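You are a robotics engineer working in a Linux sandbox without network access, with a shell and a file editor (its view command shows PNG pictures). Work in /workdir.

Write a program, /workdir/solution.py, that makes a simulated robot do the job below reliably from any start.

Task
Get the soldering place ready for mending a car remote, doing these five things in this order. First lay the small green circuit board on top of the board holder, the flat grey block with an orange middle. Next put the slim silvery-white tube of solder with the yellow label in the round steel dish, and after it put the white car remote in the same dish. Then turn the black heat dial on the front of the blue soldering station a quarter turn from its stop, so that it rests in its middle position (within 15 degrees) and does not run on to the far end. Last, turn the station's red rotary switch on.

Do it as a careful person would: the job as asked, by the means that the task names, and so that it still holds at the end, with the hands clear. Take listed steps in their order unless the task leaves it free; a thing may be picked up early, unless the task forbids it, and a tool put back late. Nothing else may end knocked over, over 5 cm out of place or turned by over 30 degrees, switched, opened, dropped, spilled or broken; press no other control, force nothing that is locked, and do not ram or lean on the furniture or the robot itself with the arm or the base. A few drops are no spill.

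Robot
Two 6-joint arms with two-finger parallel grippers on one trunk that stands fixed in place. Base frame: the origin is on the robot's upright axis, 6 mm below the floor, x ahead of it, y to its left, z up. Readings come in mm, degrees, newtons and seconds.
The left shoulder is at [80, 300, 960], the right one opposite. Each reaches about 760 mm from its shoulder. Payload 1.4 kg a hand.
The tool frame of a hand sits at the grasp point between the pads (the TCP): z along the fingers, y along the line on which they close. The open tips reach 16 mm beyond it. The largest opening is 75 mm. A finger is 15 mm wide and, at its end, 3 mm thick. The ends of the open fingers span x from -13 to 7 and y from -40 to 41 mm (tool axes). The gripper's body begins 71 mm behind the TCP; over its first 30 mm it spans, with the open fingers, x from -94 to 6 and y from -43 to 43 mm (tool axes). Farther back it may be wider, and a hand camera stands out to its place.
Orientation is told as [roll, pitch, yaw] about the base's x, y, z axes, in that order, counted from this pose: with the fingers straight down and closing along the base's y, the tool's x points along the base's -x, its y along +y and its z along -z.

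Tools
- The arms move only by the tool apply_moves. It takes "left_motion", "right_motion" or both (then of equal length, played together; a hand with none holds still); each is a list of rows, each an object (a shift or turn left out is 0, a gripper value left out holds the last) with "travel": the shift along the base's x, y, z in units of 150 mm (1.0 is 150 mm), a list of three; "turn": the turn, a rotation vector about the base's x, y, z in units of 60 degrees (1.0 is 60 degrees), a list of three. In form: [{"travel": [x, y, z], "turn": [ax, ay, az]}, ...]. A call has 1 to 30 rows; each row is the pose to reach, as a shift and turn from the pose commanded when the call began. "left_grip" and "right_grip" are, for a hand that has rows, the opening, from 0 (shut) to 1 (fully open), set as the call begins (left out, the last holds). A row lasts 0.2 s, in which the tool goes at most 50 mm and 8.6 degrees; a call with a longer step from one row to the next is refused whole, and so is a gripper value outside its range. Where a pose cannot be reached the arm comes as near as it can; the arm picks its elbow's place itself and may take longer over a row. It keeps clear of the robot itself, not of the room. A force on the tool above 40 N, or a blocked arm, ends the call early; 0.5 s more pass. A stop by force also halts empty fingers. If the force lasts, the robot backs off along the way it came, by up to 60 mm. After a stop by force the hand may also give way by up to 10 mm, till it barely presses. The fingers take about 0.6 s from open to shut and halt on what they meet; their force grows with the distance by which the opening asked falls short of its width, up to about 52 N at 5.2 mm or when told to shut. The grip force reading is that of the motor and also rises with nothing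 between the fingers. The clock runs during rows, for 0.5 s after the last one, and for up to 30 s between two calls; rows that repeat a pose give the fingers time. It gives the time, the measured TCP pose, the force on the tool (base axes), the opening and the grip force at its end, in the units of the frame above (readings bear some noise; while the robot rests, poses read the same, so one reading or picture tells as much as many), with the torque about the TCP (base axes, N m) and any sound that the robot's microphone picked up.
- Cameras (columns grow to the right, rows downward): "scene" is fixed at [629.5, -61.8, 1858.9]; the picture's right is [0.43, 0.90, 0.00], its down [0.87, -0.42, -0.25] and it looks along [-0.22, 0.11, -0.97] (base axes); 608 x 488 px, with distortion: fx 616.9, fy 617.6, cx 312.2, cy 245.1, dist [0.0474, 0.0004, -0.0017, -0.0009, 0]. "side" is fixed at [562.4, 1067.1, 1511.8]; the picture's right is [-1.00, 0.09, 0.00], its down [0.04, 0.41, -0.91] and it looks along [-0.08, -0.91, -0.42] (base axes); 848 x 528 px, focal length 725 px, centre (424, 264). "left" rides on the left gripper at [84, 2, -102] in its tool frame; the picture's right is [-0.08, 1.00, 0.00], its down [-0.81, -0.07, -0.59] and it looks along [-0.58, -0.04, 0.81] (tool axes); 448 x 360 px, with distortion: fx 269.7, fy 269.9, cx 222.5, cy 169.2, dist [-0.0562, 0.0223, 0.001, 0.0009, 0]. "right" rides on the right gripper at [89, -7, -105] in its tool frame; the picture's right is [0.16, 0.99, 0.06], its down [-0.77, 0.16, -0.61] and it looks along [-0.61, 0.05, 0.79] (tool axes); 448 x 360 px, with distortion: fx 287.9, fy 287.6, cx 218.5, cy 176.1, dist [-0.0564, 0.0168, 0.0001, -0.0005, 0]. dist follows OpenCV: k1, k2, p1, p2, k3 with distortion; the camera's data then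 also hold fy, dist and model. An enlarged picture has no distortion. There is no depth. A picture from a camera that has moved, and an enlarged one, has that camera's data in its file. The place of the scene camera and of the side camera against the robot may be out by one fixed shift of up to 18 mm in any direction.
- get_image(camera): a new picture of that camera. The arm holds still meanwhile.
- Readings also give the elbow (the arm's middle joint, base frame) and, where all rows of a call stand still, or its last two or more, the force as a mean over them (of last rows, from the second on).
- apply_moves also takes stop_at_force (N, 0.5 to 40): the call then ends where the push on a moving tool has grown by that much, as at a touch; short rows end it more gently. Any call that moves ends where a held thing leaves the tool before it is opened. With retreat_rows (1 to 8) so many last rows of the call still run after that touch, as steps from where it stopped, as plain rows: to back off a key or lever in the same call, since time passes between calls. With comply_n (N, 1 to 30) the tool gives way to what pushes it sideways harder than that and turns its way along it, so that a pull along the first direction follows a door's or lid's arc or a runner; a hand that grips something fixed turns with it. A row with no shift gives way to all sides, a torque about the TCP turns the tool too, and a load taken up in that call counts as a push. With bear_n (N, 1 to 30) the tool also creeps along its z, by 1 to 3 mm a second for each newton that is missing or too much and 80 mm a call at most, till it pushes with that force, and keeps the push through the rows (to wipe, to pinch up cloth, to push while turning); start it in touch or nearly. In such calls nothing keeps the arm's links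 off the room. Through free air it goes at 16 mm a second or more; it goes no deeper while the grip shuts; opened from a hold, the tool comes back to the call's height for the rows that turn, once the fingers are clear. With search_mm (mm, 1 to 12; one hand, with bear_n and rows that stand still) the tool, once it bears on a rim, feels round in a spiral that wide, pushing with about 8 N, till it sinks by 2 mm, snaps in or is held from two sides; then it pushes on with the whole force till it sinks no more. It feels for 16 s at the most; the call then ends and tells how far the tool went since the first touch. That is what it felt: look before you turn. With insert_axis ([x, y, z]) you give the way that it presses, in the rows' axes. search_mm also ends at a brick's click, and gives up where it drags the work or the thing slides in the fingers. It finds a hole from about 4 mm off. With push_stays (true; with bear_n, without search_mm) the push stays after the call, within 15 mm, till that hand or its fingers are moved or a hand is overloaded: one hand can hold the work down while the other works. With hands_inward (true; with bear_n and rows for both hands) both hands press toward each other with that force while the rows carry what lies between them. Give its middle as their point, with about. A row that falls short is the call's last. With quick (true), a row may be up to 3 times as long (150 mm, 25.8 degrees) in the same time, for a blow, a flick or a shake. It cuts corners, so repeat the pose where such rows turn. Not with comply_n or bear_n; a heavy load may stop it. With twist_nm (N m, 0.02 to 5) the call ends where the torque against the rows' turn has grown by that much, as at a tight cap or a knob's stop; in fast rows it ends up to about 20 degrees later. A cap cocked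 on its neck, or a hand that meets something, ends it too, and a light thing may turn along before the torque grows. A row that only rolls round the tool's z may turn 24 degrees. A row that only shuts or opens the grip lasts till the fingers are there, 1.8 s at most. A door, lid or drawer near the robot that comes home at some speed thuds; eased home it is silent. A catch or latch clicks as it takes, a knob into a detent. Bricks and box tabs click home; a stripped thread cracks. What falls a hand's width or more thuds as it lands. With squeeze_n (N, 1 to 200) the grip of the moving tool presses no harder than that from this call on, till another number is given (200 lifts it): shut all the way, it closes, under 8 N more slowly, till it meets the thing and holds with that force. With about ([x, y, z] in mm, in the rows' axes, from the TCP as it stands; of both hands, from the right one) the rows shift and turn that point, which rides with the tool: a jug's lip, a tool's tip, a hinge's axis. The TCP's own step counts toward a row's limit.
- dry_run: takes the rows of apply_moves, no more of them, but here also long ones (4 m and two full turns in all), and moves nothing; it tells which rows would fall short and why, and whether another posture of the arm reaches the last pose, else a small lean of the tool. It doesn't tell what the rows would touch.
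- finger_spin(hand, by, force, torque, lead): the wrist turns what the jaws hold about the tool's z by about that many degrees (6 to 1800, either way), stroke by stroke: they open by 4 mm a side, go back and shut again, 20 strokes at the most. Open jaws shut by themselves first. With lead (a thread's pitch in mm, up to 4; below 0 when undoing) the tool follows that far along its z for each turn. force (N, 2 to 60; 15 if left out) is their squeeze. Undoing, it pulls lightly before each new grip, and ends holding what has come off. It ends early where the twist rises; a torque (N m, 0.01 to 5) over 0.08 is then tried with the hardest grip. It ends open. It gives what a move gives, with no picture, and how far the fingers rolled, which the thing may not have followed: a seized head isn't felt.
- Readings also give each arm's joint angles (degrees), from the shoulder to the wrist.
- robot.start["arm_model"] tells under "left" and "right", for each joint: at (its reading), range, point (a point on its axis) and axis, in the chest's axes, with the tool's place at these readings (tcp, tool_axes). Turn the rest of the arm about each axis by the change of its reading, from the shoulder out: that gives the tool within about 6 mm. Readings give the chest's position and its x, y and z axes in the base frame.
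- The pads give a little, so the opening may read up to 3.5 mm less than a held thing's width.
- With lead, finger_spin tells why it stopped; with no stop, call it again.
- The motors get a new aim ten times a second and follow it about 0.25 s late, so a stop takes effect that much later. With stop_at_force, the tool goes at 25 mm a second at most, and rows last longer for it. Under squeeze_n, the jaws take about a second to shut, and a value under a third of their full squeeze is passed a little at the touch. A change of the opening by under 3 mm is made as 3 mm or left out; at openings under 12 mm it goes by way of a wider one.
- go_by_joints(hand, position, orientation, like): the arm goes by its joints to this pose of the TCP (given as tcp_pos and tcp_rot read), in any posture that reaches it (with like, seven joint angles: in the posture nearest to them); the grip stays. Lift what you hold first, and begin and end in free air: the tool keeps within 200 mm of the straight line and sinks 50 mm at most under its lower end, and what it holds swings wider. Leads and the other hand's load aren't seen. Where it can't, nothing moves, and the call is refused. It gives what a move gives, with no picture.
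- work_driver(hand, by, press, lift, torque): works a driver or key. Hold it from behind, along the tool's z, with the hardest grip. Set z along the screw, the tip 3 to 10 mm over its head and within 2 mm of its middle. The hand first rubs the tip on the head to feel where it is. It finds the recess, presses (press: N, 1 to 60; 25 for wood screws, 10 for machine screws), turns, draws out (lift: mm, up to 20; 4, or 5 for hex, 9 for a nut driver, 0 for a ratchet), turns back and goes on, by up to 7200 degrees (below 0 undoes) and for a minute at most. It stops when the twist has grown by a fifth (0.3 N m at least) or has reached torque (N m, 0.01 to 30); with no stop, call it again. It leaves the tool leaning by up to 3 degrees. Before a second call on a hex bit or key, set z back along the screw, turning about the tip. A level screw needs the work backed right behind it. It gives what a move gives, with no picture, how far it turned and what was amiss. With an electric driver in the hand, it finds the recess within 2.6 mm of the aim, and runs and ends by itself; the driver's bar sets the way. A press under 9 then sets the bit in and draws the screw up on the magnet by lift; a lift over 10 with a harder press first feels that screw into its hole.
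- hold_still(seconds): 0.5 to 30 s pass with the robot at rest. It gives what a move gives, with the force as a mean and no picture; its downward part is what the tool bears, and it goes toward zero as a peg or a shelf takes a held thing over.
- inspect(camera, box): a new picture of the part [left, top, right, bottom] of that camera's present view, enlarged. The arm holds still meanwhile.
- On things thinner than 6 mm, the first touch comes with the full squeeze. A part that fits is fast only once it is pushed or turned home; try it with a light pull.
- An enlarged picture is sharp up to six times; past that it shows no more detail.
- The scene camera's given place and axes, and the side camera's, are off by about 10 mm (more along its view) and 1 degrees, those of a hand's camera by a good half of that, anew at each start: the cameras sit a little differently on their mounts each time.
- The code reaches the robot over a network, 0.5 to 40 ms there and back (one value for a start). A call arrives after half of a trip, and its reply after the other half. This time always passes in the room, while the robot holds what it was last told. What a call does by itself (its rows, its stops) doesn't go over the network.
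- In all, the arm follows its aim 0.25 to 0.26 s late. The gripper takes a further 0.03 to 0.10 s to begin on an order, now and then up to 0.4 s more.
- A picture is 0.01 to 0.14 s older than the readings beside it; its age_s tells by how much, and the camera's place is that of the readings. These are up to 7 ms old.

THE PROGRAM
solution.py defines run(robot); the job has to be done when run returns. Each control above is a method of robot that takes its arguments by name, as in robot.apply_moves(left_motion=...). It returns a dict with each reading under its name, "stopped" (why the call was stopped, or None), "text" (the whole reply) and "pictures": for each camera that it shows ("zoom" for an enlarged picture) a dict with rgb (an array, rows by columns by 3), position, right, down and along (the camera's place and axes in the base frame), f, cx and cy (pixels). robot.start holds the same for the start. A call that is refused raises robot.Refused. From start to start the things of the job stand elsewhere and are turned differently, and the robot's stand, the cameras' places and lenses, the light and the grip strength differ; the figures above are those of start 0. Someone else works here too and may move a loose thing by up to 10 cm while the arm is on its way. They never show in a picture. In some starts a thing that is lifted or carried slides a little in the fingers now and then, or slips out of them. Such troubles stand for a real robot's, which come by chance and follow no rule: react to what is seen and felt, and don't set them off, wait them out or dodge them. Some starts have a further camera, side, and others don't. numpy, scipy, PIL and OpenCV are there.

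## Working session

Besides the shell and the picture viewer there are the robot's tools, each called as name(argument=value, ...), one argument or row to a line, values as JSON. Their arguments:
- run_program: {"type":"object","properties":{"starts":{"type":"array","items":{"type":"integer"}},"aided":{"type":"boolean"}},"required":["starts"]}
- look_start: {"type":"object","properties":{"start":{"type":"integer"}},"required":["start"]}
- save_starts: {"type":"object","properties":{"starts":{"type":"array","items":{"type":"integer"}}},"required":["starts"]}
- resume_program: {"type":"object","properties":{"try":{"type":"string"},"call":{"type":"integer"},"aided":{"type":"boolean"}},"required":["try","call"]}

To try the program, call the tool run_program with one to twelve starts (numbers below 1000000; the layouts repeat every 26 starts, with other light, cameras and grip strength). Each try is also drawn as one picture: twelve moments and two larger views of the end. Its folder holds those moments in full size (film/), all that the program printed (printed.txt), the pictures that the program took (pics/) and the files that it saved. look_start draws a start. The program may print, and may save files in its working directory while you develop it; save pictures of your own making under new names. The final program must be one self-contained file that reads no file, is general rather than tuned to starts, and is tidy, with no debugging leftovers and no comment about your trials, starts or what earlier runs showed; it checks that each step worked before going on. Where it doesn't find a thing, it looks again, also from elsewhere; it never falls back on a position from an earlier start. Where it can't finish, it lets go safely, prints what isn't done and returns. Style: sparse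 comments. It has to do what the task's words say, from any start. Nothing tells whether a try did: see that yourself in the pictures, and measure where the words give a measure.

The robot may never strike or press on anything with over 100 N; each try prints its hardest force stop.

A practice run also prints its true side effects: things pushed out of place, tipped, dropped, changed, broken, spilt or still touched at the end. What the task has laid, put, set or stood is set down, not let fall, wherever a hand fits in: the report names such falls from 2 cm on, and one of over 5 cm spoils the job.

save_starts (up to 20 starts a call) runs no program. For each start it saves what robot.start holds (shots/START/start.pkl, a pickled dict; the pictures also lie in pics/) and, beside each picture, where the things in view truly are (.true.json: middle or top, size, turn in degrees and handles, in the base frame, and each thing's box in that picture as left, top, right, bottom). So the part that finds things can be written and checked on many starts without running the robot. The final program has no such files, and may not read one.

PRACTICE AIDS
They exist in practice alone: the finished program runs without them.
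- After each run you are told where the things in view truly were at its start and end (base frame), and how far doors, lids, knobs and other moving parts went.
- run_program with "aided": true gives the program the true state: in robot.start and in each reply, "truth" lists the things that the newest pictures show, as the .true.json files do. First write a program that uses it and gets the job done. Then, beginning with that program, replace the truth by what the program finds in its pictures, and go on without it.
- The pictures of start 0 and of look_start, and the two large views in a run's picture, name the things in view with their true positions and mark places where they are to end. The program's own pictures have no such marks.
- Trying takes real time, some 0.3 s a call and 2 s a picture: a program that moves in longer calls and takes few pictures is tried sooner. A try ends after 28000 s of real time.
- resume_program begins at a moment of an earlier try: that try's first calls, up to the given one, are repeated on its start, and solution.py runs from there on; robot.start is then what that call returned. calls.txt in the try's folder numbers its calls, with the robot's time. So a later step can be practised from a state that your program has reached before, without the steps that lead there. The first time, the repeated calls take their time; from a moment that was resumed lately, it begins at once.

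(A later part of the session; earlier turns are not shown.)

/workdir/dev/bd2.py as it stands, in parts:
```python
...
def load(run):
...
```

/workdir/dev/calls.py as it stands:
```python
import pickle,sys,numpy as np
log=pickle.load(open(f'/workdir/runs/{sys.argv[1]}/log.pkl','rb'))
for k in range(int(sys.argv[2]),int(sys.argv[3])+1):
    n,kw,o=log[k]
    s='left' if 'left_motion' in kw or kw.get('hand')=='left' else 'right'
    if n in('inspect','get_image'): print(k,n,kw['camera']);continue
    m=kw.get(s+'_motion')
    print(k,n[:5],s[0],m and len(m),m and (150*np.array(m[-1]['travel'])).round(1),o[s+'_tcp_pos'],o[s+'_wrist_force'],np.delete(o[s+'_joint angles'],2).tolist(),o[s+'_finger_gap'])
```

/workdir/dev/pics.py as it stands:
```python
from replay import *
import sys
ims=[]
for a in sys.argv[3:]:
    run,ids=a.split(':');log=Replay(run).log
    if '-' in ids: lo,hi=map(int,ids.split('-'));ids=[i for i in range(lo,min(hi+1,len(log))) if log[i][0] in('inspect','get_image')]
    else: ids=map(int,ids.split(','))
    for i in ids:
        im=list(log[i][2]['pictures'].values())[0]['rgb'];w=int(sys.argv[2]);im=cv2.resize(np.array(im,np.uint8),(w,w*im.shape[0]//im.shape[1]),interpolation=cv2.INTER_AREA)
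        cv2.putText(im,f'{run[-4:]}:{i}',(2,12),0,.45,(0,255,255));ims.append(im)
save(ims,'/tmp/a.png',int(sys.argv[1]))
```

run_program(
  starts=[241,267,293,319,218,244,227,253,243,269,236,240],
)

```text
start 241: the program ran to its end; ended at 617 s after 323 calls; force stops 0; side effects: none; picture: runs/038_start241/film.png
truly, at the start (base frame, mm): remote circuit board middle [460.0, -250.0, 896.0], turned 179.0 degrees; board holder middle [572.0, -344.0, 905.0], turned -27.0 degrees; solder dispenser middle [554.0, -142.0, 903.0], turned -101.0 degrees; steel parts dish middle [577.0, 147.0, 918.0], turned -126.0 degrees; car remote middle [477.0, -11.0, 901.0], turned 111.0 degrees; soldering heat dial middle [797.0, 44.0, 925.0], turned to 0.0 degrees (shut 0.0, open 180.0); soldering station switch middle [792.0, -14.0, 925.0], turned to 0.0 degrees (shut 0.0, open 90.0); grimy lock cylinder middle [567.0, 330.0, 911.0], turned 6.0 degrees; grimy lock cylinder middle [621.0, 263.0, 911.0], turned 71.0 degrees; service bench drivers drawer middle [655.0, 384.0, 784.0], slid to 0.0 (shut 0.0, open 320.0); service bench pliers drawer middle [581.0, -358.0, 784.0], slid to 0.0 (shut 0.0, open 320.0); soldering iron lead middle [682.0, 39.0, 902.0]; iron rest middle [721.0, -218.0, 924.0], turned -96.0 degrees; soldering iron middle [719.0, -233.0, 944.0], turned -96.0 degrees
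truly, at the end (base frame, mm): remote circuit board middle [571.0, -344.0, 915.0], turned 154.0 degrees; board holder middle [572.0, -344.0, 905.0], turned -27.0 degrees; solder dispenser middle [594.0, 161.0, 917.0], turned 105.0 degrees; steel parts dish middle [579.0, 154.0, 916.0], turned -125.0 degrees; car remote middle [559.0, 140.0, 915.0], turned 107.0 degrees; soldering heat dial middle [799.0, 49.0, 925.0], turned to 90.3 degrees (shut 0.0, open 180.0); soldering station switch middle [788.0, -7.0, 925.0], turned to 89.0 degrees (shut 0.0, open 90.0); grimy lock cylinder middle [567.0, 330.0, 911.0], turned 6.0 degrees; drill press guard middle [570.0, -772.0, 1000.0], turned to 0.0 degrees (shut 0.0, open 110.0)
truly, parts that move: soldering heat dial turns from 0 (shut) to 180 (open) degrees: 0 at the start, 0 to 91.5 on the way, 90.3 at the end; soldering station switch turns from 0 (shut) to 90 (open) degrees: 0 at the start, 0 to 89 on the way, 89 at the end; service bench drivers drawer slides from 0 (shut) to 320 (open) mm: 0 at the start, 0 to 0 on the way, 0 at the end; service bench pliers drawer slides from 0 (shut) to 320 (open) mm: 0 at the start, 0 to 0 on the way, 0 at the end; ultrasonic cleaner lid turns from 0 (shut) to 95 (open) degrees: -0 at the start, -0 to -0 on the way, -0 at the end; ultrasonic start key slides from 0 (shut) to 3 (open) mm: -0 at the start, -0 to -0 on the way, -0 at the end; drill press guard turns from 0 (shut) to 110 (open) degrees: 0 at the start, 0 to 0 on the way, 0 at the end; shell three drawer slides from 0 (shut) to 110 (open) mm: 0 at the start, 0 to 0 on the way, 0 at the end

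start 267: the program ran to its end; ended at 635 s after 344 calls; force stops 0; side effects: none; picture: runs/038_start267/film.png
truly, at the start (base frame, mm): remote circuit board middle [460.0, -250.0, 896.0], turned 179.0 degrees; board holder middle [572.0, -344.0, 905.0], turned -27.0 degrees; solder dispenser middle [554.0, -142.0, 903.0], turned -101.0 degrees; steel parts dish middle [577.0, 147.0, 918.0], turned -126.0 degrees; car remote middle [477.0, -11.0, 901.0], turned 111.0 degrees; soldering heat dial middle [797.0, 44.0, 925.0], turned to 0.0 degrees (shut 0.0, open 180.0); soldering station switch middle [792.0, -14.0, 925.0], turned to 0.0 degrees (shut 0.0, open 90.0); grimy lock cylinder middle [567.0, 330.0, 911.0], turned 6.0 degrees; grimy lock cylinder middle [621.0, 263.0, 911.0], turned 71.0 degrees; service bench drivers drawer middle [655.0, 384.0, 784.0], slid to 0.0 (shut 0.0, open 320.0); service bench pliers drawer middle [581.0, -358.0, 784.0], slid to 0.0 (shut 0.0, open 320.0); ultrasonic start key middle [647.0, 503.0, 965.0], slid to -0.0 (shut 0.0, open 3.0); soldering iron lead middle [682.0, 39.0, 902.0]; iron rest middle [721.0, -218.0, 924.0], turned -96.0 degrees; soldering iron middle [719.0, -233.0, 944.0], turned -96.0 degrees
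truly, at the end (base frame, mm): remote circuit board middle [571.0, -346.0, 915.0], turned 153.0 degrees; board holder middle [572.0, -344.0, 905.0], turned -27.0 degrees; solder dispenser middle [584.0, 149.0, 917.0], turned -166.0 degrees; steel parts dish middle [580.0, 154.0, 916.0], turned -130.0 degrees; car remote middle [579.0, 182.0, 915.0], turned -169.0 degrees; soldering heat dial middle [787.0, 21.0, 925.0], turned to 92.0 degrees (shut 0.0, open 180.0); soldering station switch middle [793.0, -37.0, 925.0], turned to 90.0 degrees (shut 0.0, open 90.0); grimy lock cylinder middle [567.0, 330.0, 911.0], turned 6.0 degrees; drill press guard middle [570.0, -772.0, 1000.0], turned to 0.0 degrees (shut 0.0, open 110.0); ultrasonic start key middle [647.0, 503.0, 965.0], slid to -0.0 (shut 0.0, open 3.0)
truly, parts that move: soldering heat dial turns from 0 (shut) to 180 (open) degrees: 0 at the start, 0 to 93 on the way, 92 at the end; soldering station switch turns from 0 (shut) to 90 (open) degrees: 0 at the start, 0 to 90 on the way, 90 at the end; service bench drivers drawer slides from 0 (shut) to 320 (open) mm: 0 at the start, 0 to 0 on the way, 0 at the end; service bench pliers drawer slides from 0 (shut) to 320 (open) mm: 0 at the start, 0 to 0 on the way, 0 at the end; ultrasonic start key slides from 0 (shut) to 3 (open) mm: -0 at the start, -0 to -0 on the way, -0 at the end; ultrasonic cleaner lid turns from 0 (shut) to 95 (open) degrees: -0 at the start, -0 to -0 on the way, -0 at the end; drill press guard turns from 0 (shut) to 110 (open) degrees: 0 at the start, 0 to 0 on the way, 0 at the end; shell one drawer slides from 0 (shut) to 110 (open) mm: 0 at the start, 0 to 0 on the way, 0 at the end

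start 293: the program ran to its end; ended at 876 s after 478 calls; force stops 0; side effects: none; picture: runs/038_start293/film.png
truly, at the start (base frame, mm): remote circuit board middle [460.0, -250.0, 896.0], turned 179.0 degrees; board holder middle [572.0, -344.0, 905.0], turned -27.0 degrees; solder dispenser middle [554.0, -142.0, 903.0], turned -101.0 degrees; steel parts dish middle [577.0, 147.0, 918.0], turned -126.0 degrees; car remote middle [477.0, -11.0, 901.0], turned 111.0 degrees; soldering heat dial middle [797.0, 44.0, 925.0], turned to 0.0 degrees (shut 0.0, open 180.0); soldering station switch middle [792.0, -14.0, 925.0], turned to 0.0 degrees (shut 0.0, open 90.0); grimy lock cylinder middle [567.0, 330.0, 911.0], turned 6.0 degrees; grimy lock cylinder middle [621.0, 263.0, 911.0], turned 71.0 degrees; service bench drivers drawer middle [655.0, 384.0, 784.0], slid to 0.0 (shut 0.0, open 320.0); service bench pliers drawer middle [581.0, -358.0, 784.0], slid to 0.0 (shut 0.0, open 320.0); ultrasonic start key middle [647.0, 503.0, 965.0], slid to -0.0 (shut 0.0, open 3.0); soldering iron lead middle [682.0, 39.0, 902.0]; iron rest middle [721.0, -218.0, 924.0], turned -96.0 degrees; soldering iron middle [719.0, -233.0, 944.0], turned -96.0 degrees
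truly, at the end (base frame, mm): remote circuit board middle [571.0, -344.0, 915.0], turned 154.0 degrees; board holder middle [572.0, -344.0, 905.0], turned -27.0 degrees; solder dispenser middle [581.0, 146.0, 917.0], turned -158.0 degrees; steel parts dish middle [577.0, 154.0, 916.0], turned -141.0 degrees; car remote middle [575.0, 182.0, 915.0], turned -163.0 degrees; soldering heat dial middle [777.0, 52.0, 925.0], turned to 89.7 degrees (shut 0.0, open 180.0); soldering station switch middle [788.0, -5.0, 925.0], turned to 90.0 degrees (shut 0.0, open 90.0); grimy lock cylinder middle [567.0, 330.0, 911.0], turned 6.0 degrees; ultrasonic start key middle [647.0, 503.0, 965.0], slid to -0.0 (shut 0.0, open 3.0); drill press guard middle [570.0, -772.0, 1000.0], turned to 0.0 degrees (shut 0.0, open 110.0)
truly, parts that move: soldering heat dial turns from 0 (shut) to 180 (open) degrees: 0 at the start, 0 to 89.7 on the way, 89.7 at the end; soldering station switch turns from 0 (shut) to 90 (open) degrees: 0 at the start, 0 to 90 on the way, 90 at the end; service bench drivers drawer slides from 0 (shut) to 320 (open) mm: 0 at the start, 0 to 0 on the way, 0 at the end; service bench pliers drawer slides from 0 (shut) to 320 (open) mm: 0 at the start, 0 to 0 on the way, 0 at the end; ultrasonic start key slides from 0 (shut) to 3 (open) mm: -0 at the start, -0 to -0 on the way, -0 at the end; ultrasonic cleaner lid turns from 0 (shut) to 95 (open) degrees: -0 at the start, -0 to -0 on the way, -0 at the end; drill press guard turns from 0 (shut) to 110 (open) degrees: 0 at the start, 0 to 0 on the way, 0 at the end; drill press chuck turns from 0 (shut) to 360 (open) degrees: 0 at the start, 0 to 0 on the way, 0 at the end

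start 319: the program ran to its end; ended at 641 s after 337 calls; force stops 0; side effects: none; picture: runs/038_start319/film.png
truly, at the start (base frame, mm): remote circuit board middle [460.0, -250.0, 896.0], turned 179.0 degrees; board holder middle [572.0, -344.0, 905.0], turned -27.0 degrees; solder dispenser middle [554.0, -142.0, 903.0], turned -101.0 degrees; steel parts dish middle [577.0, 147.0, 918.0], turned -126.0 degrees; car remote middle [477.0, -11.0, 901.0], turned 111.0 degrees; soldering heat dial middle [797.0, 44.0, 925.0], turned to 0.0 degrees (shut 0.0, open 180.0); soldering station switch middle [792.0, -14.0, 925.0], turned to 0.0 degrees (shut 0.0, open 90.0); grimy lock cylinder middle [567.0, 330.0, 911.0], turned 6.0 degrees; grimy lock cylinder middle [621.0, 263.0, 911.0], turned 71.0 degrees; service bench drivers drawer middle [655.0, 384.0, 784.0], slid to 0.0 (shut 0.0, open 320.0); service bench pliers drawer middle [581.0, -358.0, 784.0], slid to 0.0 (shut 0.0, open 320.0); soldering iron lead middle [682.0, 39.0, 902.0]; iron rest middle [721.0, -218.0, 924.0], turned -96.0 degrees; soldering iron middle [719.0, -233.0, 944.0], turned -96.0 degrees
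truly, at the end (base frame, mm): remote circuit board middle [570.0, -344.0, 915.0], turned 153.0 degrees; board holder middle [572.0, -344.0, 905.0], turned -27.0 degrees; solder dispenser middle [584.0, 163.0, 917.0], turned 148.0 degrees; steel parts dish middle [578.0, 152.0, 916.0], turned -125.0 degrees; car remote middle [571.0, 128.0, 915.0], turned 151.0 degrees; soldering heat dial middle [787.0, 15.0, 925.0], turned to 91.8 degrees (shut 0.0, open 180.0); soldering station switch middle [796.0, -42.0, 925.0], turned to 90.0 degrees (shut 0.0, open 90.0); grimy lock cylinder middle [567.0, 330.0, 911.0], turned 6.0 degrees; drill press guard middle [570.0, -772.0, 1000.0], turned to 0.0 degrees (shut 0.0, open 110.0)
truly, parts that move: soldering heat dial turns from 0 (shut) to 180 (open) degrees: 0 at the start, 0 to 93.7 on the way, 91.8 at the end; soldering station switch turns from 0 (shut) to 90 (open) degrees: 0 at the start, 0 to 90 on the way, 90 at the end; service bench drivers drawer slides from 0 (shut) to 320 (open) mm: 0 at the start, 0 to 0 on the way, 0 at the end; service bench pliers drawer slides from 0 (shut) to 320 (open) mm: 0 at the start, 0 to 0 on the way, 0 at the end; ultrasonic start key slides from 0 (shut) to 3 (open) mm: -0 at the start, -0 to -0 on the way, -0 at the end; drill press guard turns from 0 (shut) to 110 (open) degrees: 0 at the start, 0 to 0 on the way, 0 at the end; shell three drawer slides from 0 (shut) to 110 (open) mm: 0 at the start, 0 to 0 on the way, 0 at the end; strike five drawer slides from 0 (shut) to 110 (open) mm: 0 at the start, 0 to 0 on the way, 0 at the end

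start 218: the program ran to its end; ended at 225 s after 117 calls; force stops 0; side effects: board holder was pushed out of place; board holder is still touched; board doesn't lie flat; picture: runs/038_start218/film.png
truly, at the start (base frame, mm): remote circuit board middle [477.0, -20.0, 909.0], turned -83.0 degrees; board holder middle [633.0, -208.0, 919.0], turned -83.0 degrees; solder dispenser middle [669.0, 105.0, 916.0], turned -16.0 degrees; steel parts dish middle [658.0, 284.0, 931.0], turned -92.0 degrees; car remote middle [499.0, 102.0, 915.0], turned -37.0 degrees; soldering heat dial middle [798.0, 246.0, 938.0], turned to 0.0 degrees (shut 0.0, open 180.0); soldering station switch middle [802.0, 188.0, 938.0], turned to 0.0 degrees (shut 0.0, open 90.0); service bench pliers drawer middle [652.0, -186.0, 797.0], slid to 0.0 (shut 0.0, open 320.0); grimy lock cylinder middle [544.0, 465.0, 924.0], turned 70.0 degrees; grimy lock cylinder middle [512.0, 535.0, 924.0], turned 54.0 degrees; soldering iron lead middle [685.0, 222.0, 915.0]; service bench drivers drawer middle [601.0, 557.0, 797.0], slid to 0.0 (shut 0.0, open 320.0); drill press guard middle [710.0, -596.0, 1013.0], turned to 0.0 degrees (shut 0.0, open 110.0)
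truly, at the end (base frame, mm): remote circuit board middle [213.0, -490.0, 1016.0], turned -140.0 degrees; board holder middle [209.0, -485.0, 1008.0], turned -140.0 degrees; solder dispenser middle [669.0, 105.0, 916.0], turned -16.0 degrees; steel parts dish middle [658.0, 284.0, 931.0], turned -92.0 degrees; car remote middle [499.0, 102.0, 915.0], turned -37.0 degrees; soldering heat dial middle [798.0, 246.0, 938.0], turned to 0.0 degrees (shut 0.0, open 180.0); soldering station switch middle [802.0, 188.0, 938.0], turned to 0.0 degrees (shut 0.0, open 90.0); grimy lock cylinder middle [512.0, 535.0, 924.0], turned 54.0 degrees; grimy lock cylinder middle [544.0, 465.0, 924.0], turned 70.0 degrees
truly, parts that move: soldering heat dial turns from 0 (shut) to 180 (open) degrees: 0 at the start, 0 to 0 on the way, 0 at the end; soldering station switch turns from 0 (shut) to 90 (open) degrees: 0 at the start, 0 to 0 on the way, 0 at the end; service bench pliers drawer slides from 0 (shut) to 320 (open) mm: 0 at the start, 0 to 0 on the way, 0 at the end; service bench drivers drawer slides from 0 (shut) to 320 (open) mm: 0 at the start, 0 to 0 on the way, 0 at the end; drill press guard turns from 0 (shut) to 110 (open) degrees: 0 at the start, 0 to 0 on the way, 0 at the end; drill press chuck turns from 0 (shut) to 360 (open) degrees: 0 at the start, 0 to 0 on the way, 0 at the end; ultrasonic start key slides from 0 (shut) to 3 (open) mm: -0 at the start, -0 to -0 on the way, -0 at the end

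start 244: the program ran to its end; ended at 518 s after 274 calls; force stops 0; side effects: none; picture: runs/038_start244/film.png
truly, at the start (base frame, mm): remote circuit board middle [477.0, -20.0, 909.0], turned -83.0 degrees; board holder middle [633.0, -208.0, 919.0], turned -83.0 degrees; solder dispenser middle [669.0, 105.0, 916.0], turned -16.0 degrees; steel parts dish middle [658.0, 284.0, 931.0], turned -92.0 degrees; car remote middle [499.0, 102.0, 915.0], turned -37.0 degrees; soldering heat dial middle [798.0, 246.0, 938.0], turned to 0.0 degrees (shut 0.0, open 180.0); soldering station switch middle [802.0, 188.0, 938.0], turned to 0.0 degrees (shut 0.0, open 90.0); grimy lock cylinder middle [544.0, 465.0, 924.0], turned 70.0 degrees; service bench pliers drawer middle [652.0, -186.0, 797.0], slid to 0.0 (shut 0.0, open 320.0); grimy lock cylinder middle [512.0, 535.0, 924.0], turned 54.0 degrees; soldering iron lead middle [685.0, 222.0, 915.0]; service bench drivers drawer middle [601.0, 557.0, 797.0], slid to 0.0 (shut 0.0, open 320.0); drill press guard middle [710.0, -596.0, 1013.0], turned to 0.0 degrees (shut 0.0, open 110.0)
truly, at the end (base frame, mm): remote circuit board middle [634.0, -207.0, 929.0], turned -83.0 degrees; board holder middle [633.0, -208.0, 919.0], turned -83.0 degrees; solder dispenser middle [671.0, 307.0, 932.0], turned 35.0 degrees; steel parts dish middle [659.0, 320.0, 932.0], turned -88.0 degrees; car remote middle [654.0, 343.0, 933.0], turned 17.0 degrees; soldering heat dial middle [791.0, 231.0, 938.0], turned to 91.0 degrees (shut 0.0, open 180.0); soldering station switch middle [806.0, 175.0, 938.0], turned to 90.0 degrees (shut 0.0, open 90.0); grimy lock cylinder middle [512.0,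 535.0, 924.0], turned 54.0 degrees; grimy lock cylinder middle [544.0, 465.0, 924.0], turned 70.0 degrees; ultrasonic start key middle [574.0, 673.0, 978.0], slid to -0.0 (shut 0.0, open 3.0)
truly, parts that move: soldering heat dial turns from 0 (shut) to 180 (open) degrees: 0 at the start, 0 to 91.5 on the way, 91 at the end; soldering station switch turns from 0 (shut) to 90 (open) degrees: 0 at the start, 0 to 90 on the way, 90 at the end; service bench pliers drawer slides from 0 (shut) to 320 (open) mm: 0 at the start, 0 to 0 on the way, 0 at the end; service bench drivers drawer slides from 0 (shut) to 320 (open) mm: 0 at the start, 0 to 0 on the way, 0 at the end; drill press guard turns from 0 (shut) to 110 (open) degrees: 0 at the start, 0 to 0 on the way, 0 at the end; ultrasonic start key slides from 0 (shut) to 3 (open) mm: -0 at the start, -0 to -0 on the way, -0 at the end; drill press chuck turns from 0 (shut) to 360 (open) degrees: 0 at the start, 0 to 0 on the way, 0 at the end; ultrasonic cleaner lid turns from 0 (shut) to 95 (open) degrees: -0 at the start, -0 to -0 on the way, -0 at the end

start 227: the program ran to its end; ended at 564 s after 307 calls; force stops 0; side effects: none; picture: runs/038_start227/film.png
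truly, at the start (base frame, mm): remote circuit board middle [597.0, -178.0, 910.0], turned -4.0 degrees; board holder middle [596.0, -281.0, 919.0], turned 121.0 degrees; solder dispenser middle [589.0, -45.0, 916.0], turned -32.0 degrees; steel parts dish middle [568.0, 152.0, 931.0], turned 65.0 degrees; car remote middle [498.0, -41.0, 915.0], turned -41.0 degrees; soldering heat dial middle [801.0, 82.0, 938.0], turned to 0.0 degrees (shut 0.0, open 180.0); soldering station switch middle [804.0, 25.0, 938.0], turned to 0.0 degrees (shut 0.0, open 90.0); grimy lock cylinder middle [509.0, 398.0, 924.0], turned 7.0 degrees; service bench pliers drawer middle [649.0, -347.0, 797.0], slid to 0.0 (shut 0.0, open 320.0); grimy lock cylinder middle [611.0, 365.0, 924.0], turned 79.0 degrees; service bench drivers drawer middle [608.0, 397.0, 797.0], slid to 0.0 (shut 0.0, open 320.0); ultrasonic start key middle [582.0, 513.0, 978.0], slid to -0.0 (shut 0.0, open 3.0); iron rest middle [766.0, -188.0, 937.0], turned -87.0 degrees; soldering iron middle [767.0, -203.0, 957.0], turned -87.0 degrees
truly, at the end (base frame, mm): remote circuit board middle [597.0, -282.0, 929.0], turned -59.0 degrees; board holder middle [596.0, -281.0, 919.0], turned 121.0 degrees; solder dispenser middle [574.0, 145.0, 930.0], turned 21.0 degrees; steel parts dish middle [564.0, 161.0, 929.0], turned 61.0 degrees; car remote middle [573.0, 180.0, 929.0], turned 20.0 degrees; soldering heat dial middle [793.0, 82.0, 938.0], turned to 89.0 degrees (shut 0.0, open 180.0); soldering station switch middle [800.0, 24.0, 938.0], turned to 90.0 degrees (shut 0.0, open 90.0); grimy lock cylinder middle [509.0, 398.0, 924.0], turned 7.0 degrees; ultrasonic start key middle [582.0, 513.0,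 978.0], slid to -0.0 (shut 0.0, open 3.0); grimy lock cylinder middle [611.0, 365.0, 924.0], turned 79.0 degrees
truly, parts that move: soldering heat dial turns from 0 (shut) to 180 (open) degrees: 0 at the start, 0 to 89 on the way, 89 at the end; soldering station switch turns from 0 (shut) to 90 (open) degrees: 0 at the start, 0 to 90 on the way, 90 at the end; service bench pliers drawer slides from 0 (shut) to 320 (open) mm: 0 at the start, 0 to 0 on the way, 0 at the end; service bench drivers drawer slides from 0 (shut) to 320 (open) mm: 0 at the start, 0 to 0 on the way, 0 at the end; ultrasonic start key slides from 0 (shut) to 3 (open) mm: -0 at the start, -0 to -0 on the way, -0 at the end; ultrasonic cleaner lid turns from 0 (shut) to 95 (open) degrees: -0 at the start, -0 to -0 on the way, -0 at the end; shell two drawer slides from 0 (shut) to 110 (open) mm: 0 at the start, 0 to 0 on the way, 0 at the end; shell one drawer slides from 0 (shut) to 110 (open) mm: 0 at the start, 0 to 0 on the way, 0 at the end

start 253: the program ran to its end; ended at 570 s after 306 calls; force stops 0; side effects: none; picture: runs/038_start253/film.png
truly, at the start (base frame, mm): remote circuit board middle [597.0, -178.0, 910.0], turned -4.0 degrees; board holder middle [596.0, -281.0, 919.0], turned 121.0 degrees; solder dispenser middle [589.0, -45.0, 916.0], turned -32.0 degrees; steel parts dish middle [568.0, 152.0, 931.0], turned 65.0 degrees; car remote middle [498.0, -41.0, 915.0], turned -41.0 degrees; soldering heat dial middle [801.0, 82.0, 938.0], turned to 0.0 degrees (shut 0.0, open 180.0); soldering station switch middle [804.0, 25.0, 938.0], turned to 0.0 degrees (shut 0.0, open 90.0); grimy lock cylinder middle [509.0, 398.0, 924.0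], turned 7.0 degrees; service bench pliers drawer middle [649.0, -347.0, 797.0], slid to 0.0 (shut 0.0, open 320.0); grimy lock cylinder middle [611.0, 365.0, 924.0], turned 79.0 degrees; service bench drivers drawer middle [608.0, 397.0, 797.0], slid to 0.0 (shut 0.0, open 320.0); iron rest middle [766.0, -188.0, 937.0], turned -87.0 degrees; soldering iron middle [767.0, -203.0, 957.0], turned -87.0 degrees
truly, at the end (base frame, mm): remote circuit board middle [596.0, -282.0, 929.0], turned -59.0 degrees; board holder middle [596.0, -281.0, 919.0], turned 121.0 degrees; solder dispenser middle [576.0, 167.0, 930.0], turned -5.0 degrees; steel parts dish middle [570.0, 156.0, 929.0], turned 61.0 degrees; car remote middle [586.0, 130.0, 929.0], turned 0.0 degrees; soldering heat dial middle [783.0, 78.0, 938.0], turned to 89.5 degrees (shut 0.0, open 180.0); soldering station switch middle [797.0, 22.0, 938.0], turned to 90.0 degrees (shut 0.0, open 90.0); grimy lock cylinder middle [509.0, 398.0, 924.0], turned 7.0 degrees; grimy lock cylinder middle [611.0, 365.0, 924.0], turned 79.0 degrees
truly, parts that move: soldering heat dial turns from 0 (shut) to 180 (open) degrees: 0 at the start, 0 to 89.5 on the way, 89.5 at the end; soldering station switch turns from 0 (shut) to 90 (open) degrees: 0 at the start, 0 to 90 on the way, 90 at the end; service bench pliers drawer slides from 0 (shut) to 320 (open) mm: 0 at the start, 0 to 0 on the way, 0 at the end; service bench drivers drawer slides from 0 (shut) to 320 (open) mm: 0 at the start, 0 to 0 on the way, 0 at the end; ultrasonic cleaner lid turns from 0 (shut) to 95 (open) degrees: -0 at the start, -0 to -0 on the way, -0 at the end; ultrasonic start key slides from 0 (shut) to 3 (open) mm: -0 at the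 start, -0 to -0 on the way, -0 at the end; shell one drawer slides from 0 (shut) to 110 (open) mm: 0 at the start, 0 to 0 on the way, 0 at the end; shell two drawer slides from 0 (shut) to 110 (open) mm: 0 at the start, 0 to 0 on the way, 0 at the end

start 243: the program ran to its end; ended at 749 s after 410 calls; force stops 0; side effects: none; picture: runs/038_start243/film.png
truly, at the start (base frame, mm): remote circuit board middle [451.0, -165.0, 893.0], turned 91.0 degrees; board holder middle [575.0, -315.0, 903.0], turned 161.0 degrees; solder dispenser middle [577.0, -129.0, 899.0], turned -69.0 degrees; steel parts dish middle [642.0, 84.0, 916.0], turned -12.0 degrees; car remote middle [448.0, -23.0, 898.0], turned 81.0 degrees; soldering heat dial middle [781.0, 29.0, 921.0], turned to 0.0 degrees (shut 0.0, open 180.0); soldering station switch middle [779.0, -29.0, 921.0], turned to 0.0 degrees (shut 0.0, open 90.0); grimy lock cylinder middle [566.0, 294.0, 907.0], turned -20.0 degrees; service bench drivers drawer middle [617.0, 359.0, 781.0], slid to 0.0 (shut 0.0, open 320.0); ultrasonic start key middle [602.0, 477.0, 961.0], slid to -0.0 (shut 0.0, open 3.0); service bench pliers drawer middle [592.0, -386.0, 781.0], slid to 0.0 (shut 0.0, open 320.0); soldering iron lead middle [657.0, 8.0, 898.0]; iron rest middle [722.0, -238.0, 920.0], turned -92.0 degrees; soldering iron middle [722.0, -253.0, 940.0], turned -92.0 degrees; ultrasonic cleaner lid middle [722.0, 533.0, 1046.0], turned to -0.0 degrees (shut 0.0, open 95.0)
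truly, at the end (base frame, mm): remote circuit board middle [578.0, -314.0, 913.0], turned -18.0 degrees; board holder middle [575.0, -315.0, 903.0], turned 161.0 degrees; solder dispenser middle [649.0, 89.0, 917.0], turned -8.0 degrees; steel parts dish middle [643.0, 83.0, 916.0], turned -6.0 degrees; car remote middle [647.0, 52.0, 913.0], turned 164.0 degrees; soldering heat dial middle [776.0, 44.0, 921.0], turned to 90.3 degrees (shut 0.0, open 180.0); soldering station switch middle [777.0, -14.0, 921.0], turned to 90.0 degrees (shut 0.0, open 90.0); grimy lock cylinder middle [513.0, 358.0, 907.0], turned 3.0 degrees; grimy lock cylinder middle [566.0, 294.0, 907.0], turned -20.0 degrees
truly, parts that move: soldering heat dial turns from 0 (shut) to 180 (open) degrees: 0 at the start, 0 to 96.3 on the way, 90.3 at the end; soldering station switch turns from 0 (shut) to 90 (open) degrees: 0 at the start, 0 to 90 on the way, 90 at the end; service bench drivers drawer slides from 0 (shut) to 320 (open) mm: 0 at the start, 0 to 0 on the way, 0 at the end; ultrasonic start key slides from 0 (shut) to 3 (open) mm: -0 at the start, -0 to -0 on the way, -0 at the end; service bench pliers drawer slides from 0 (shut) to 320 (open) mm: 0 at the start, 0 to 0 on the way, 0 at the end; ultrasonic cleaner lid turns from 0 (shut) to 95 (open) degrees: -0 at the start, -0 to -0 on the way, -0 at the end; shell one drawer slides from 0 (shut) to 110 (open) mm: 0 at the start, 0 to 0 on the way, 0 at the end; shell two drawer slides from 0 (shut) to 110 (open) mm: 0 at the start, 0 to 0 on the way, 0 at the end

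start 269: the program ran to its end; ended at 758 s after 391 calls; force stops 0; side effects: none; picture: runs/038_start269/film.png
truly, at the start (base frame, mm): remote circuit board middle [451.0, -165.0, 893.0], turned 91.0 degrees; board holder middle [575.0, -315.0, 903.0], turned 161.0 degrees; solder dispenser middle [577.0, -129.0, 899.0], turned -69.0 degrees; steel parts dish middle [642.0, 84.0, 916.0], turned -12.0 degrees; car remote middle [448.0, -23.0, 898.0], turned 81.0 degrees; soldering heat dial middle [781.0, 29.0, 921.0], turned to 0.0 degrees (shut 0.0, open 180.0); soldering station switch middle [779.0, -29.0, 921.0], turned to 0.0 degrees (shut 0.0, open 90.0); grimy lock cylinder middle [513.0, 358.0, 907.0], turned 3.0 degrees; grimy lock cylinder middle [566.0, 294.0, 907.0], turned -20.0 degrees; service bench drivers drawer middle [617.0, 359.0, 781.0], slid to 0.0 (shut 0.0, open 320.0); service bench pliers drawer middle [592.0, -386.0, 781.0], slid to 0.0 (shut 0.0, open 320.0); soldering iron lead middle [657.0, 8.0, 898.0]; iron rest middle [722.0, -238.0, 920.0], turned -92.0 degrees; soldering iron middle [722.0, -253.0, 940.0], turned -92.0 degrees; ultrasonic cleaner lid middle [722.0, 533.0, 1046.0], turned to -0.0 degrees (shut 0.0, open 95.0)
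truly, at the end (base frame, mm): remote circuit board middle [572.0, -315.0, 913.0], turned -19.0 degrees; board holder middle [575.0, -315.0, 903.0], turned 161.0 degrees; solder dispenser middle [648.0, 87.0, 917.0], turned -14.0 degrees; steel parts dish middle [639.0, 82.0, 916.0], turned -8.0 degrees; car remote middle [644.0, 54.0, 913.0], turned 175.0 degrees; soldering heat dial middle [775.0, 45.0, 921.0], turned to 89.3 degrees (shut 0.0, open 180.0); soldering station switch middle [776.0, -13.0, 921.0], turned to 90.0 degrees (shut 0.0, open 90.0); grimy lock cylinder middle [513.0, 358.0, 907.0], turned 3.0 degrees; grimy lock cylinder middle [566.0, 294.0, 907.0], turned -20.0 degrees
truly, parts that move: soldering heat dial turns from 0 (shut) to 180 (open) degrees: 0 at the start, 0 to 89.3 on the way, 89.3 at the end; soldering station switch turns from 0 (shut) to 90 (open) degrees: 0 at the start, 0 to 90 on the way, 90 at the end; service bench drivers drawer slides from 0 (shut) to 320 (open) mm: 0 at the start, 0 to 0 on the way, 0 at the end; service bench pliers drawer slides from 0 (shut) to 320 (open) mm: 0 at the start, 0 to 0 on the way, 0 at the end; ultrasonic cleaner lid turns from 0 (shut) to 95 (open) degrees: -0 at the start, -0 to -0 on the way, -0 at the end; ultrasonic start key slides from 0 (shut) to 3 (open) mm: -0 at the start, -0 to -0 on the way, -0 at the end; shell one drawer slides from 0 (shut) to 110 (open) mm: 0 at the start, 0 to 0 on the way, 0 at the end; shell two drawer slides from 0 (shut) to 110 (open) mm: 0 at the start, 0 to 0 on the way, 0 at the end

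start 236: the program ran to its end; ended at 479 s after 253 calls; force stops 0; side effects: none; picture: runs/038_start236/film.png
truly, at the start (base frame, mm): remote circuit board middle [427.0, -205.0, 899.0], turned -112.0 degrees; board holder middle [445.0, -346.0, 908.0], turned -65.0 degrees; solder dispenser middle [519.0, -90.0, 905.0], turned -75.0 degrees; steel parts dish middle [504.0, 131.0, 918.0], turned 159.0 degrees; car remote middle [434.0, -42.0, 904.0], turned 73.0 degrees; soldering heat dial middle [754.0, 11.0, 927.0], turned to 0.0 degrees (shut 0.0, open 180.0); soldering station switch middle [748.0, -47.0, 927.0], turned to 0.0 degrees (shut 0.0, open 90.0); grimy lock cylinder middle [478.0, 328.0, 913.0], turned -61.0 degrees; service bench pliers drawer middle [538.0, -390.0, 786.0], slid to 0.0 (shut 0.0, open 320.0); grimy lock cylinder middle [617.0, 320.0, 913.0], turned 18.0 degrees; service bench drivers drawer middle [611.0, 351.0, 786.0], slid to 0.0 (shut 0.0, open 320.0); iron rest middle [677.0, -251.0, 926.0], turned -96.0 degrees; soldering iron middle [676.0, -266.0, 946.0], turned -96.0 degrees; soldering iron lead middle [638.0, 7.0, 904.0]
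truly, at the end (base frame, mm): remote circuit board middle [444.0, -345.0, 917.0], turned 115.0 degrees; board holder middle [445.0, -346.0, 908.0], turned -65.0 degrees; solder dispenser middle [513.0, 172.0, 919.0], turned -33.0 degrees; steel parts dish middle [502.0, 162.0, 918.0], turned 159.0 degrees; car remote middle [485.0, 140.0, 918.0], turned 134.0 degrees; soldering heat dial middle [748.0, -6.0, 927.0], turned to 91.2 degrees (shut 0.0, open 180.0); soldering station switch middle [751.0, -64.0, 927.0], turned to 89.1 degrees (shut 0.0, open 90.0); grimy lock cylinder middle [478.0, 328.0, 913.0], turned -61.0 degrees; drill press guard middle [527.0, -804.0, 1002.0], turned to 0.0 degrees (shut 0.0, open 110.0); service bench pliers drawer middle [538.0, -390.0, 786.0], slid to 0.0 (shut 0.0, open 320.0)
truly, parts that move: soldering heat dial turns from 0 (shut) to 180 (open) degrees: 0 at the start, 0 to 91.9 on the way, 91.2 at the end; soldering station switch turns from 0 (shut) to 90 (open) degrees: 0 at the start, 0 to 89.1 on the way, 89.1 at the end; service bench pliers drawer slides from 0 (shut) to 320 (open) mm: 0 at the start, 0 to 0 on the way, 0 at the end; service bench drivers drawer slides from 0 (shut) to 320 (open) mm: 0 at the start, 0 to 0 on the way, 0 at the end; drill press guard turns from 0 (shut) to 110 (open) degrees: 0 at the start, 0 to 0 on the way, 0 at the end; ultrasonic cleaner lid turns from 0 (shut) to 95 (open) degrees: -0 at the start, -0 to -0 on the way, -0 at the end; ultrasonic start key slides from 0 (shut) to 3 (open) mm: -0 at the start, -0 to -0 on the way, -0 at the end; shell two drawer slides from 0 (shut) to 110 (open) mm: 0 at the start, 0 to 0 on the way, 0 at the end

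start 240: the program ran to its end; ended at 447 s after 249 calls; force stops 0; side effects: none; picture: runs/038_start240/film.png
truly, at the start (base frame, mm): remote circuit board middle [513.0, -200.0, 894.0], turned -52.0 degrees; board holder middle [462.0, -349.0, 904.0], turned -133.0 degrees; solder dispenser middle [539.0, -101.0, 901.0], turned -1.0 degrees; steel parts dish middle [452.0, 51.0, 915.0], turned 153.0 degrees; car remote middle [412.0, -116.0, 899.0], turned 29.0 degrees; soldering heat dial middle [724.0, 19.0, 923.0], turned to 0.0 degrees (shut 0.0, open 180.0); soldering station switch middle [721.0, -39.0, 923.0], turned to 0.0 degrees (shut 0.0, open 90.0); grimy lock cylinder middle [528.0, 342.0, 909.0], turned 17.0 degrees; grimy lock cylinder middle [560.0, 233.0, 909.0], turned 83.0 degrees; service bench pliers drawer middle [526.0, -391.0, 782.0], slid to 0.0 (shut 0.0, open 320.0); service bench drivers drawer middle [567.0, 353.0, 782.0], slid to 0.0 (shut 0.0, open 320.0); iron rest middle [660.0, -246.0, 922.0], turned -93.0 degrees; soldering iron middle [659.0, -261.0, 942.0], turned -93.0 degrees; soldering iron lead middle [606.0, 8.0, 900.0]
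truly, at the end (base frame, mm): remote circuit board middle [463.0, -347.0, 914.0], turned 47.0 degrees; board holder middle [464.0, -347.0, 904.0], turned -133.0 degrees; solder dispenser middle [460.0, 42.0, 916.0], turned 28.0 degrees; steel parts dish middle [452.0, 51.0, 915.0], turned 153.0 degrees; car remote middle [445.0, 80.0, 914.0], turned 29.0 degrees; soldering heat dial middle [725.0, 18.0, 923.0], turned to 90.1 degrees (shut 0.0, open 180.0); soldering station switch middle [722.0, -40.0, 923.0], turned to 90.0 degrees (shut 0.0, open 90.0); grimy lock cylinder middle [528.0, 342.0, 909.0], turned 17.0 degrees; service bench pliers drawer middle [526.0, -391.0, 782.0], slid to 0.0 (shut 0.0, open 320.0); drill press guard middle [533.0, -805.0, 998.0], turned to 0.0 degrees (shut 0.0, open 110.0); grimy lock cylinder middle [560.0, 233.0, 909.0], turned 83.0 degrees
truly, parts that move: soldering heat dial turns from 0 (shut) to 180 (open) degrees: 0 at the start, 0 to 90.1 on the way, 90.1 at the end; soldering station switch turns from 0 (shut) to 90 (open) degrees: 0 at the start, 0 to 90 on the way, 90 at the end; service bench pliers drawer slides from 0 (shut) to 320 (open) mm: 0 at the start, 0 to 0 on the way, 0 at the end; service bench drivers drawer slides from 0 (shut) to 320 (open) mm: 0 at the start, 0 to 0 on the way, 0 at the end; ultrasonic cleaner lid turns from 0 (shut) to 95 (open) degrees: -0 at the start, -0 to -0 on the way, -0 at the end; drill press guard turns from 0 (shut) to 110 (open) degrees: 0 at the start, 0 to 0 on the way, 0 at the end; ultrasonic start key slides from 0 (shut) to 3 (open) mm: -0 at the start, -0 to -0 on the way, -0 at the end; shell one drawer slides from 0 (shut) to 110 (open) mm: 0 at the start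, 0 to 0 on the way, 0 at the end
```

```bash
cd /workdir && cp dev/sol.py data/sol_038.py; grep -v '^$' runs/038_start218/printed.txt | cut -c1-200; python3 dev/calls.py 038_start218 58 100
```

```text
   strayed [ 0.18  2.22 -2.54  0.71  0.35  0.24]
scene [ 7.1  3.1 -9.2 -0.1  0.4 -0.5 11.2] 2
checkpoint 0 47
plan circuit board right cost 30.0 z [ 0.    0.67 -0.74] None
   confirm circuit board 0.97 [0.4 2.8 0. ] -0.5
   shut 42.8 [0.4 1.9 0.1]
   carry cost 15.0
   confirm board holder 0.97 [ 0.2 -0.5  0. ] -0.1
   set down [-1.1 -0.8 -4. ] 42.8
   fit board holder 0.0 [ 839.48 -550.81  911.24] 3.55 [174.7  138.89] [ 213.2 -332.5    0. ]
   fit board holder None
   fit board holder None
   fit board holder None
   fit board holder None
   fit board holder None
   fit board holder None
   fit board holder None
   strayed [-0.34 -2.64  0.06  0.31 -0.28 -0.28]
   fit board holder None
   strayed [ 0.06 -0.2  -2.55 -0.71  0.94  0.14]
   fit board holder None
   strayed [-0.01 -2.03 -1.78  0.28  1.81  0.04]
   fit board holder None
   strayed [-0.33 -0.5  -3.01 -1.61 -1.12 -0.03]
   fit board holder None
   strayed [-0.1  -2.62 -0.56 -0.65 -0.96  0.16]
   fit board holder None
Gave up: the board holder is nowhere to be seen
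Not done: the board on the holder, the solder in the dish, the remote in the dish, the heat dial in its middle position, the red switch on, leaving all in its place
cpu 31
58 apply r 2 [-0.9  2.3 -1.5] [466.7, -14.3, 938.7] [0.6, -0.3, 2.4] [39.1, 24.1, 92.1, 24.2, 109.0, 27.5] 59.8
59 apply r 6 [ -0.6  -0.9 -11.4] [465.8, -13.3, 930.6] [1.7, 0.3, 5.1] [39.2, 24.4, 93.7, 22.1, 108.8, 27.4] 59.8
60 apply r 7 [ 0. -0.  0.] [467.1, -12.8, 930.7] [-1.2, -1.0, 1.1] [39.3, 24.2, 94.1, 21.2, 108.9, 27.0] 42.8
61 apply r 6 [ 2.3  1.8 43.1] [466.5, -12.6, 951.1] [-0.6, 0.4, -2.5] [39.3, 23.4, 90.5, 26.1, 108.9, 27.3] 42.8
62 apply r 15 [ 160.  -199.7   18.7] [625.2, -210.5, 984.6] [-8.4, -0.9, -2.0] [8.5, 38.6, 60.5, 36.7, 89.4, 3.7] 42.8
63 get_image right
64 apply r 5 [  0.2   0.  -11.1] [627.8, -209.9, 967.8] [4.1, 0.9, 0.6] [8.5, 38.7, 64.4, 32.3, 89.1, 3.4] 42.8
65 apply r 2 [ -0.8  -0.1 -15.3] [626.3, -208.8, 961.6] [1.7, -0.2, 1.4] [8.7, 38.8, 65.3, 31.7, 89.2, 3.4] 42.8
66 apply r 2 [ 1.1 -1.4 15.4] [624.3, -210.6, 962.9] [0.9, 0.7, -1.1] [8.6, 38.7, 64.9, 32.7, 89.3, 3.3] 42.8
67 apply r 5 [ -0.1  -0.  -11. ] [625.6, -210.7, 952.8] [6.1, 0.7, 0.8] [8.5, 38.6, 67.5, 29.7, 89.3, 3.2] 42.8
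68 apply r 4 [0. 0. 0.] [625.7, -210.5, 952.9] [6.5, 1.3, 1.2] [8.5, 38.6, 67.6, 29.7, 89.3, 3.3] 44.5
69 apply r 7 [-0.4 -0.1 31.6] [609.0, -213.2, 959.8] [5.3, 0.7, -2.8] [8.5, 40.9, 58.8, 42.8, 89.4, 3.4] 44.5
70 apply r 8 [-16.6  -2.5  19. ] [600.1, -214.6, 986.1] [-8.6, -1.2, -9.5] [8.5, 47.8, 38.5, 61.6, 89.4, 3.4] 44.5
71 apply r 16 [-294.   -38.9   38. ] [312.8, -255.7, 1037.1] [4.2, 0.5, -1.7] [8.2, -7.0, 97.5, 73.6, 87.7, 1.1] 44.5
72 apply r 11 [-100.2 -248.3   -1.2] [216.0, -500.2, 1036.1] [-0.9, 0.7, -7.7] [-51.9, -5.5, 96.1, 75.8, 90.2, 0.0] 44.5
73 go_by r None None [215.2, -500.1, 1032.5] [2.8, -3.4, -1.5] [-52.0, -5.1, 96.7, 75.7, 90.2, 0.0] 44.5
74 inspect scene
75 inspect scene
76 apply l 11 [  92.9 -250.3   10.7] [308.5, 250.4, 1051.0] [3.4, 0.9, 1.8] [11.0, -7.7, 94.9, 76.0, 89.7, 0.4] 75.1
77 apply l 11 [136.1 -14.  -26.4] [442.2, 235.3, 1027.7] [-6.2, 0.9, -4.1] [10.3, 25.7, 61.2, 80.0, 91.4, -1.1] 75.1
78 get_image left
79 apply l 12 [-15.9 100.    5. ] [429.5, 335.8, 1026.4] [2.6, 0.3, 1.0] [-5.5, 20.3, 68.8, 81.4, 77.7, -55.2] 75.1
80 get_image left
81 apply l 16 [  98.  -124.    -4.6] [524.6, 215.5, 1027.6] [-6.8, 1.6, -3.1] [12.6, 37.7, 43.8, 75.5, 102.4, 23.4] 75.1
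82 get_image left
83 apply l 13 [-103.9 -139.2    5.9] [426.3, 71.1, 1027.2] [4.2, -4.7, 2.6] [39.3, 31.5, 54.4, 82.7, 122.4, 67.8] 75.1
84 get_image left
85 apply l 17 [145.8  60.2  -5. ] [564.6, 135.5, 1028.4] [-7.4, 1.9, -4.0] [16.9, 42.8, 38.0, 65.2, 82.5, -14.7] 75.1
86 get_image left
87 apply l 13 [-115.8   42.7    4. ] [455.2, 177.1, 1025.2] [4.6, -2.1, 2.5] [14.2, 27.8, 58.9, 81.7, 69.4, -62.6] 75.1
88 get_image left
89 apply l 15 [-141.9   66.4   14.8] [311.2, 243.7, 1047.0] [2.8, -1.4, 2.8] [13.7, -7.0, 95.2, 75.2, 91.3, -1.2] 75.1
90 apply l 12 [-95.  254.5   6.3] [213.4, 500.1, 1049.0] [-1.4, -0.7, -2.9] [-52.5, -8.0, 95.5, 75.8, 89.9, -0.3] 75.1
91 go_by l None None [213.2, 500.2, 1049.0] [0.5, -0.2, 0.8] [-52.6, -8.0, 95.6, 75.8, 89.9, -0.3] 75.1
92 apply r 11 [ 92.4 247.3  15.9] [307.5, -251.4, 1040.5] [-0.5, -1.0, -7.5] [10.6, -6.1, 95.7, 76.3, 89.3, 0.2] 44.5
93 apply r 11 [140.5  32.5 -24.8] [449.6, -220.9, 1015.2] [-6.2, -0.9, -9.0] [10.3, 29.7, 57.9, 81.0, 87.6, 1.4] 44.5
94 get_image right
95 apply r 12 [ -13.  -104.9    4.2] [440.2, -324.0, 1015.2] [6.9, 0.1, -2.1] [-4.0, 24.6, 65.3, 82.4, 77.3, -52.3] 44.5
96 go_by r None None [439.8, -323.5, 1009.8] [-2.6, 0.3, -5.2] [-4.0, 25.1, 65.7, 82.2, 77.1, -52.3] 44.5
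97 apply r 4 [-0.7 -2.2 20.2] [440.5, -324.5, 1013.7] [0.6, -0.4, -8.1] [-4.2, 25.0, 65.1, 82.5, 77.2, -52.3] 44.5
98 get_image right
99 apply r 16 [ 92.4 129.   -5. ] [522.5, -197.2, 1014.8] [-5.9, -2.2, -8.6] [13.0, 38.3, 45.4, 74.4, 98.1, 26.3] 44.5
100 go_by r None None [517.4, -197.9, 998.8] [11.8, 2.4, -0.4] [13.0, 39.6, 46.5, 75.2, 97.9, 26.3] 44.5
```

```bash
cd /workdir/dev && python3 pics.py 4 330 038_start218:60-117
```

```text
(no output)
```

View /tmp/a.png

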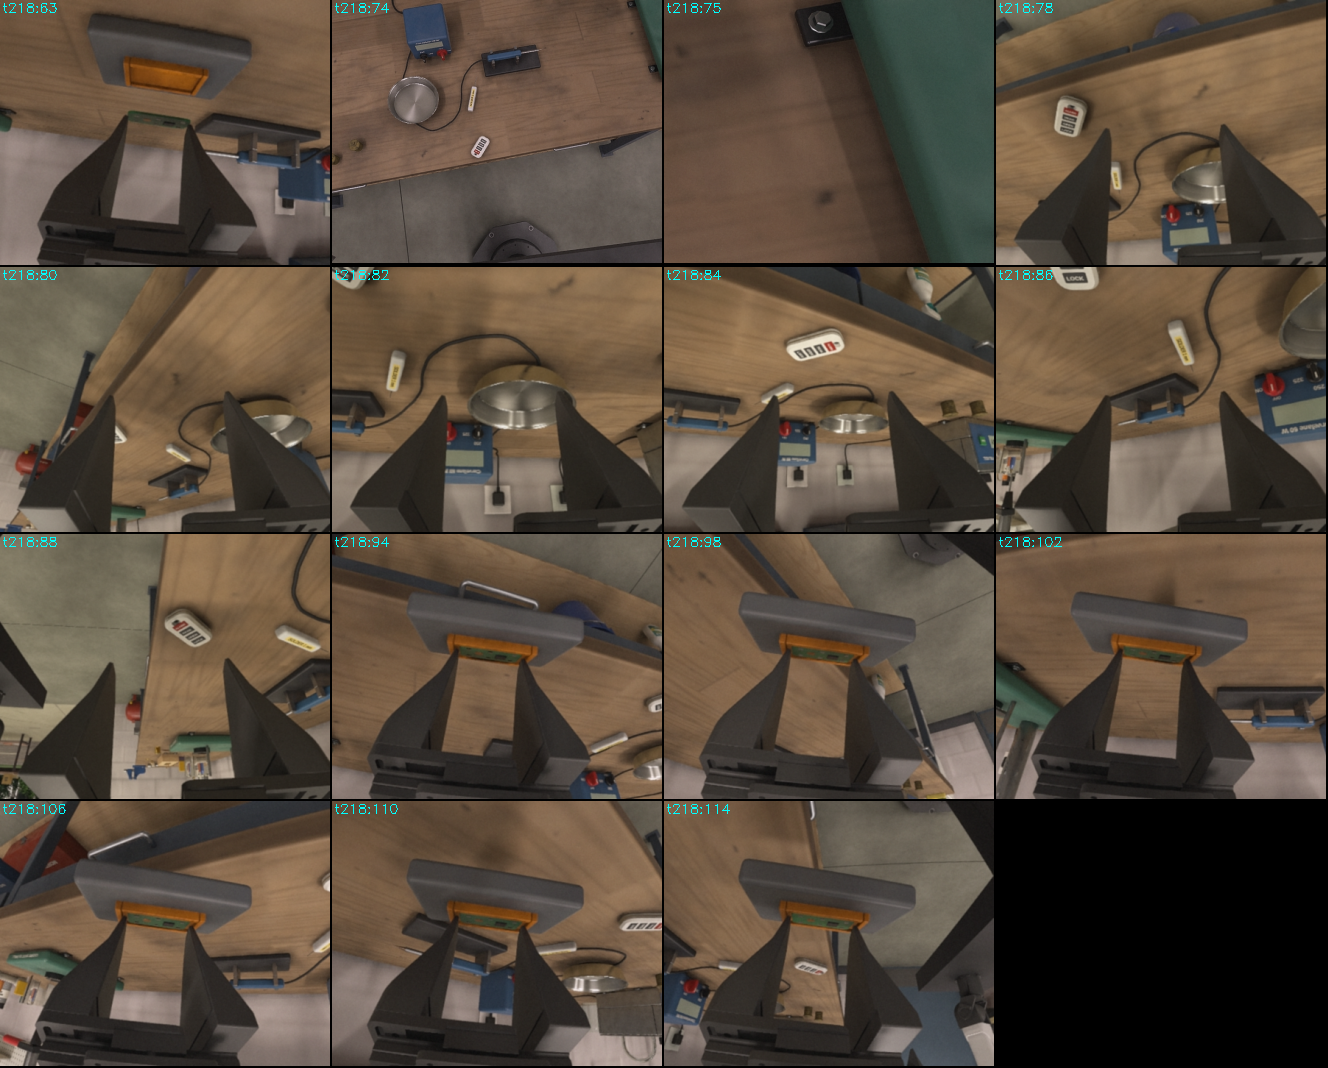

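```bash
cd /workdir && cat > dev/opn.py <<'EOF'
import pickle,sys,glob,numpy as np
from collections import Counter
C=Counter()
for r in sorted(sum((glob.glob(f'/workdir/runs/{a}*/') for a in sys.argv[1:]),[])):
    log=pickle.load(open(r+'log.pkl','rb'));last=log[0][2]
    for k,(n,kw,o) in enumerate(log):
        if n!='apply_moves': continue
        s='left' if 'left_motion' in kw else 'right'
        g=kw.get(s+'_grip')
        if g is not None and g*75>last[s+'_finger_gap']+1:
            d=g*75-o[s+'_finger_gap'];C[round(d)]+=1
            if d>1.5: print(r[-4:-1],k,len(kw[s+'_motion']),last[s+'_finger_gap'],round(g*75,1),o[s+'_finger_gap'],o[s+'_finger_force'])
        last=o
print(sorted(C.items()))
EOF
python3 dev/opn.py 027 028 035 036 038
```

```text
218 68 4 42.8 51.8 44.5 0.1
218 93 11 44.5 75.0 44.5 0.0
218 95 12 44.5 75.0 44.5 0.0
218 99 16 44.5 75.0 44.5 0.0
218 103 12 44.5 75.0 44.5 0.1
218 107 17 44.5 75.0 44.5 0.1
218 111 14 44.5 75.0 44.5 0.1
[(-1, 18), (0, 714), (1, 10), (7, 1), (30, 6)]
```

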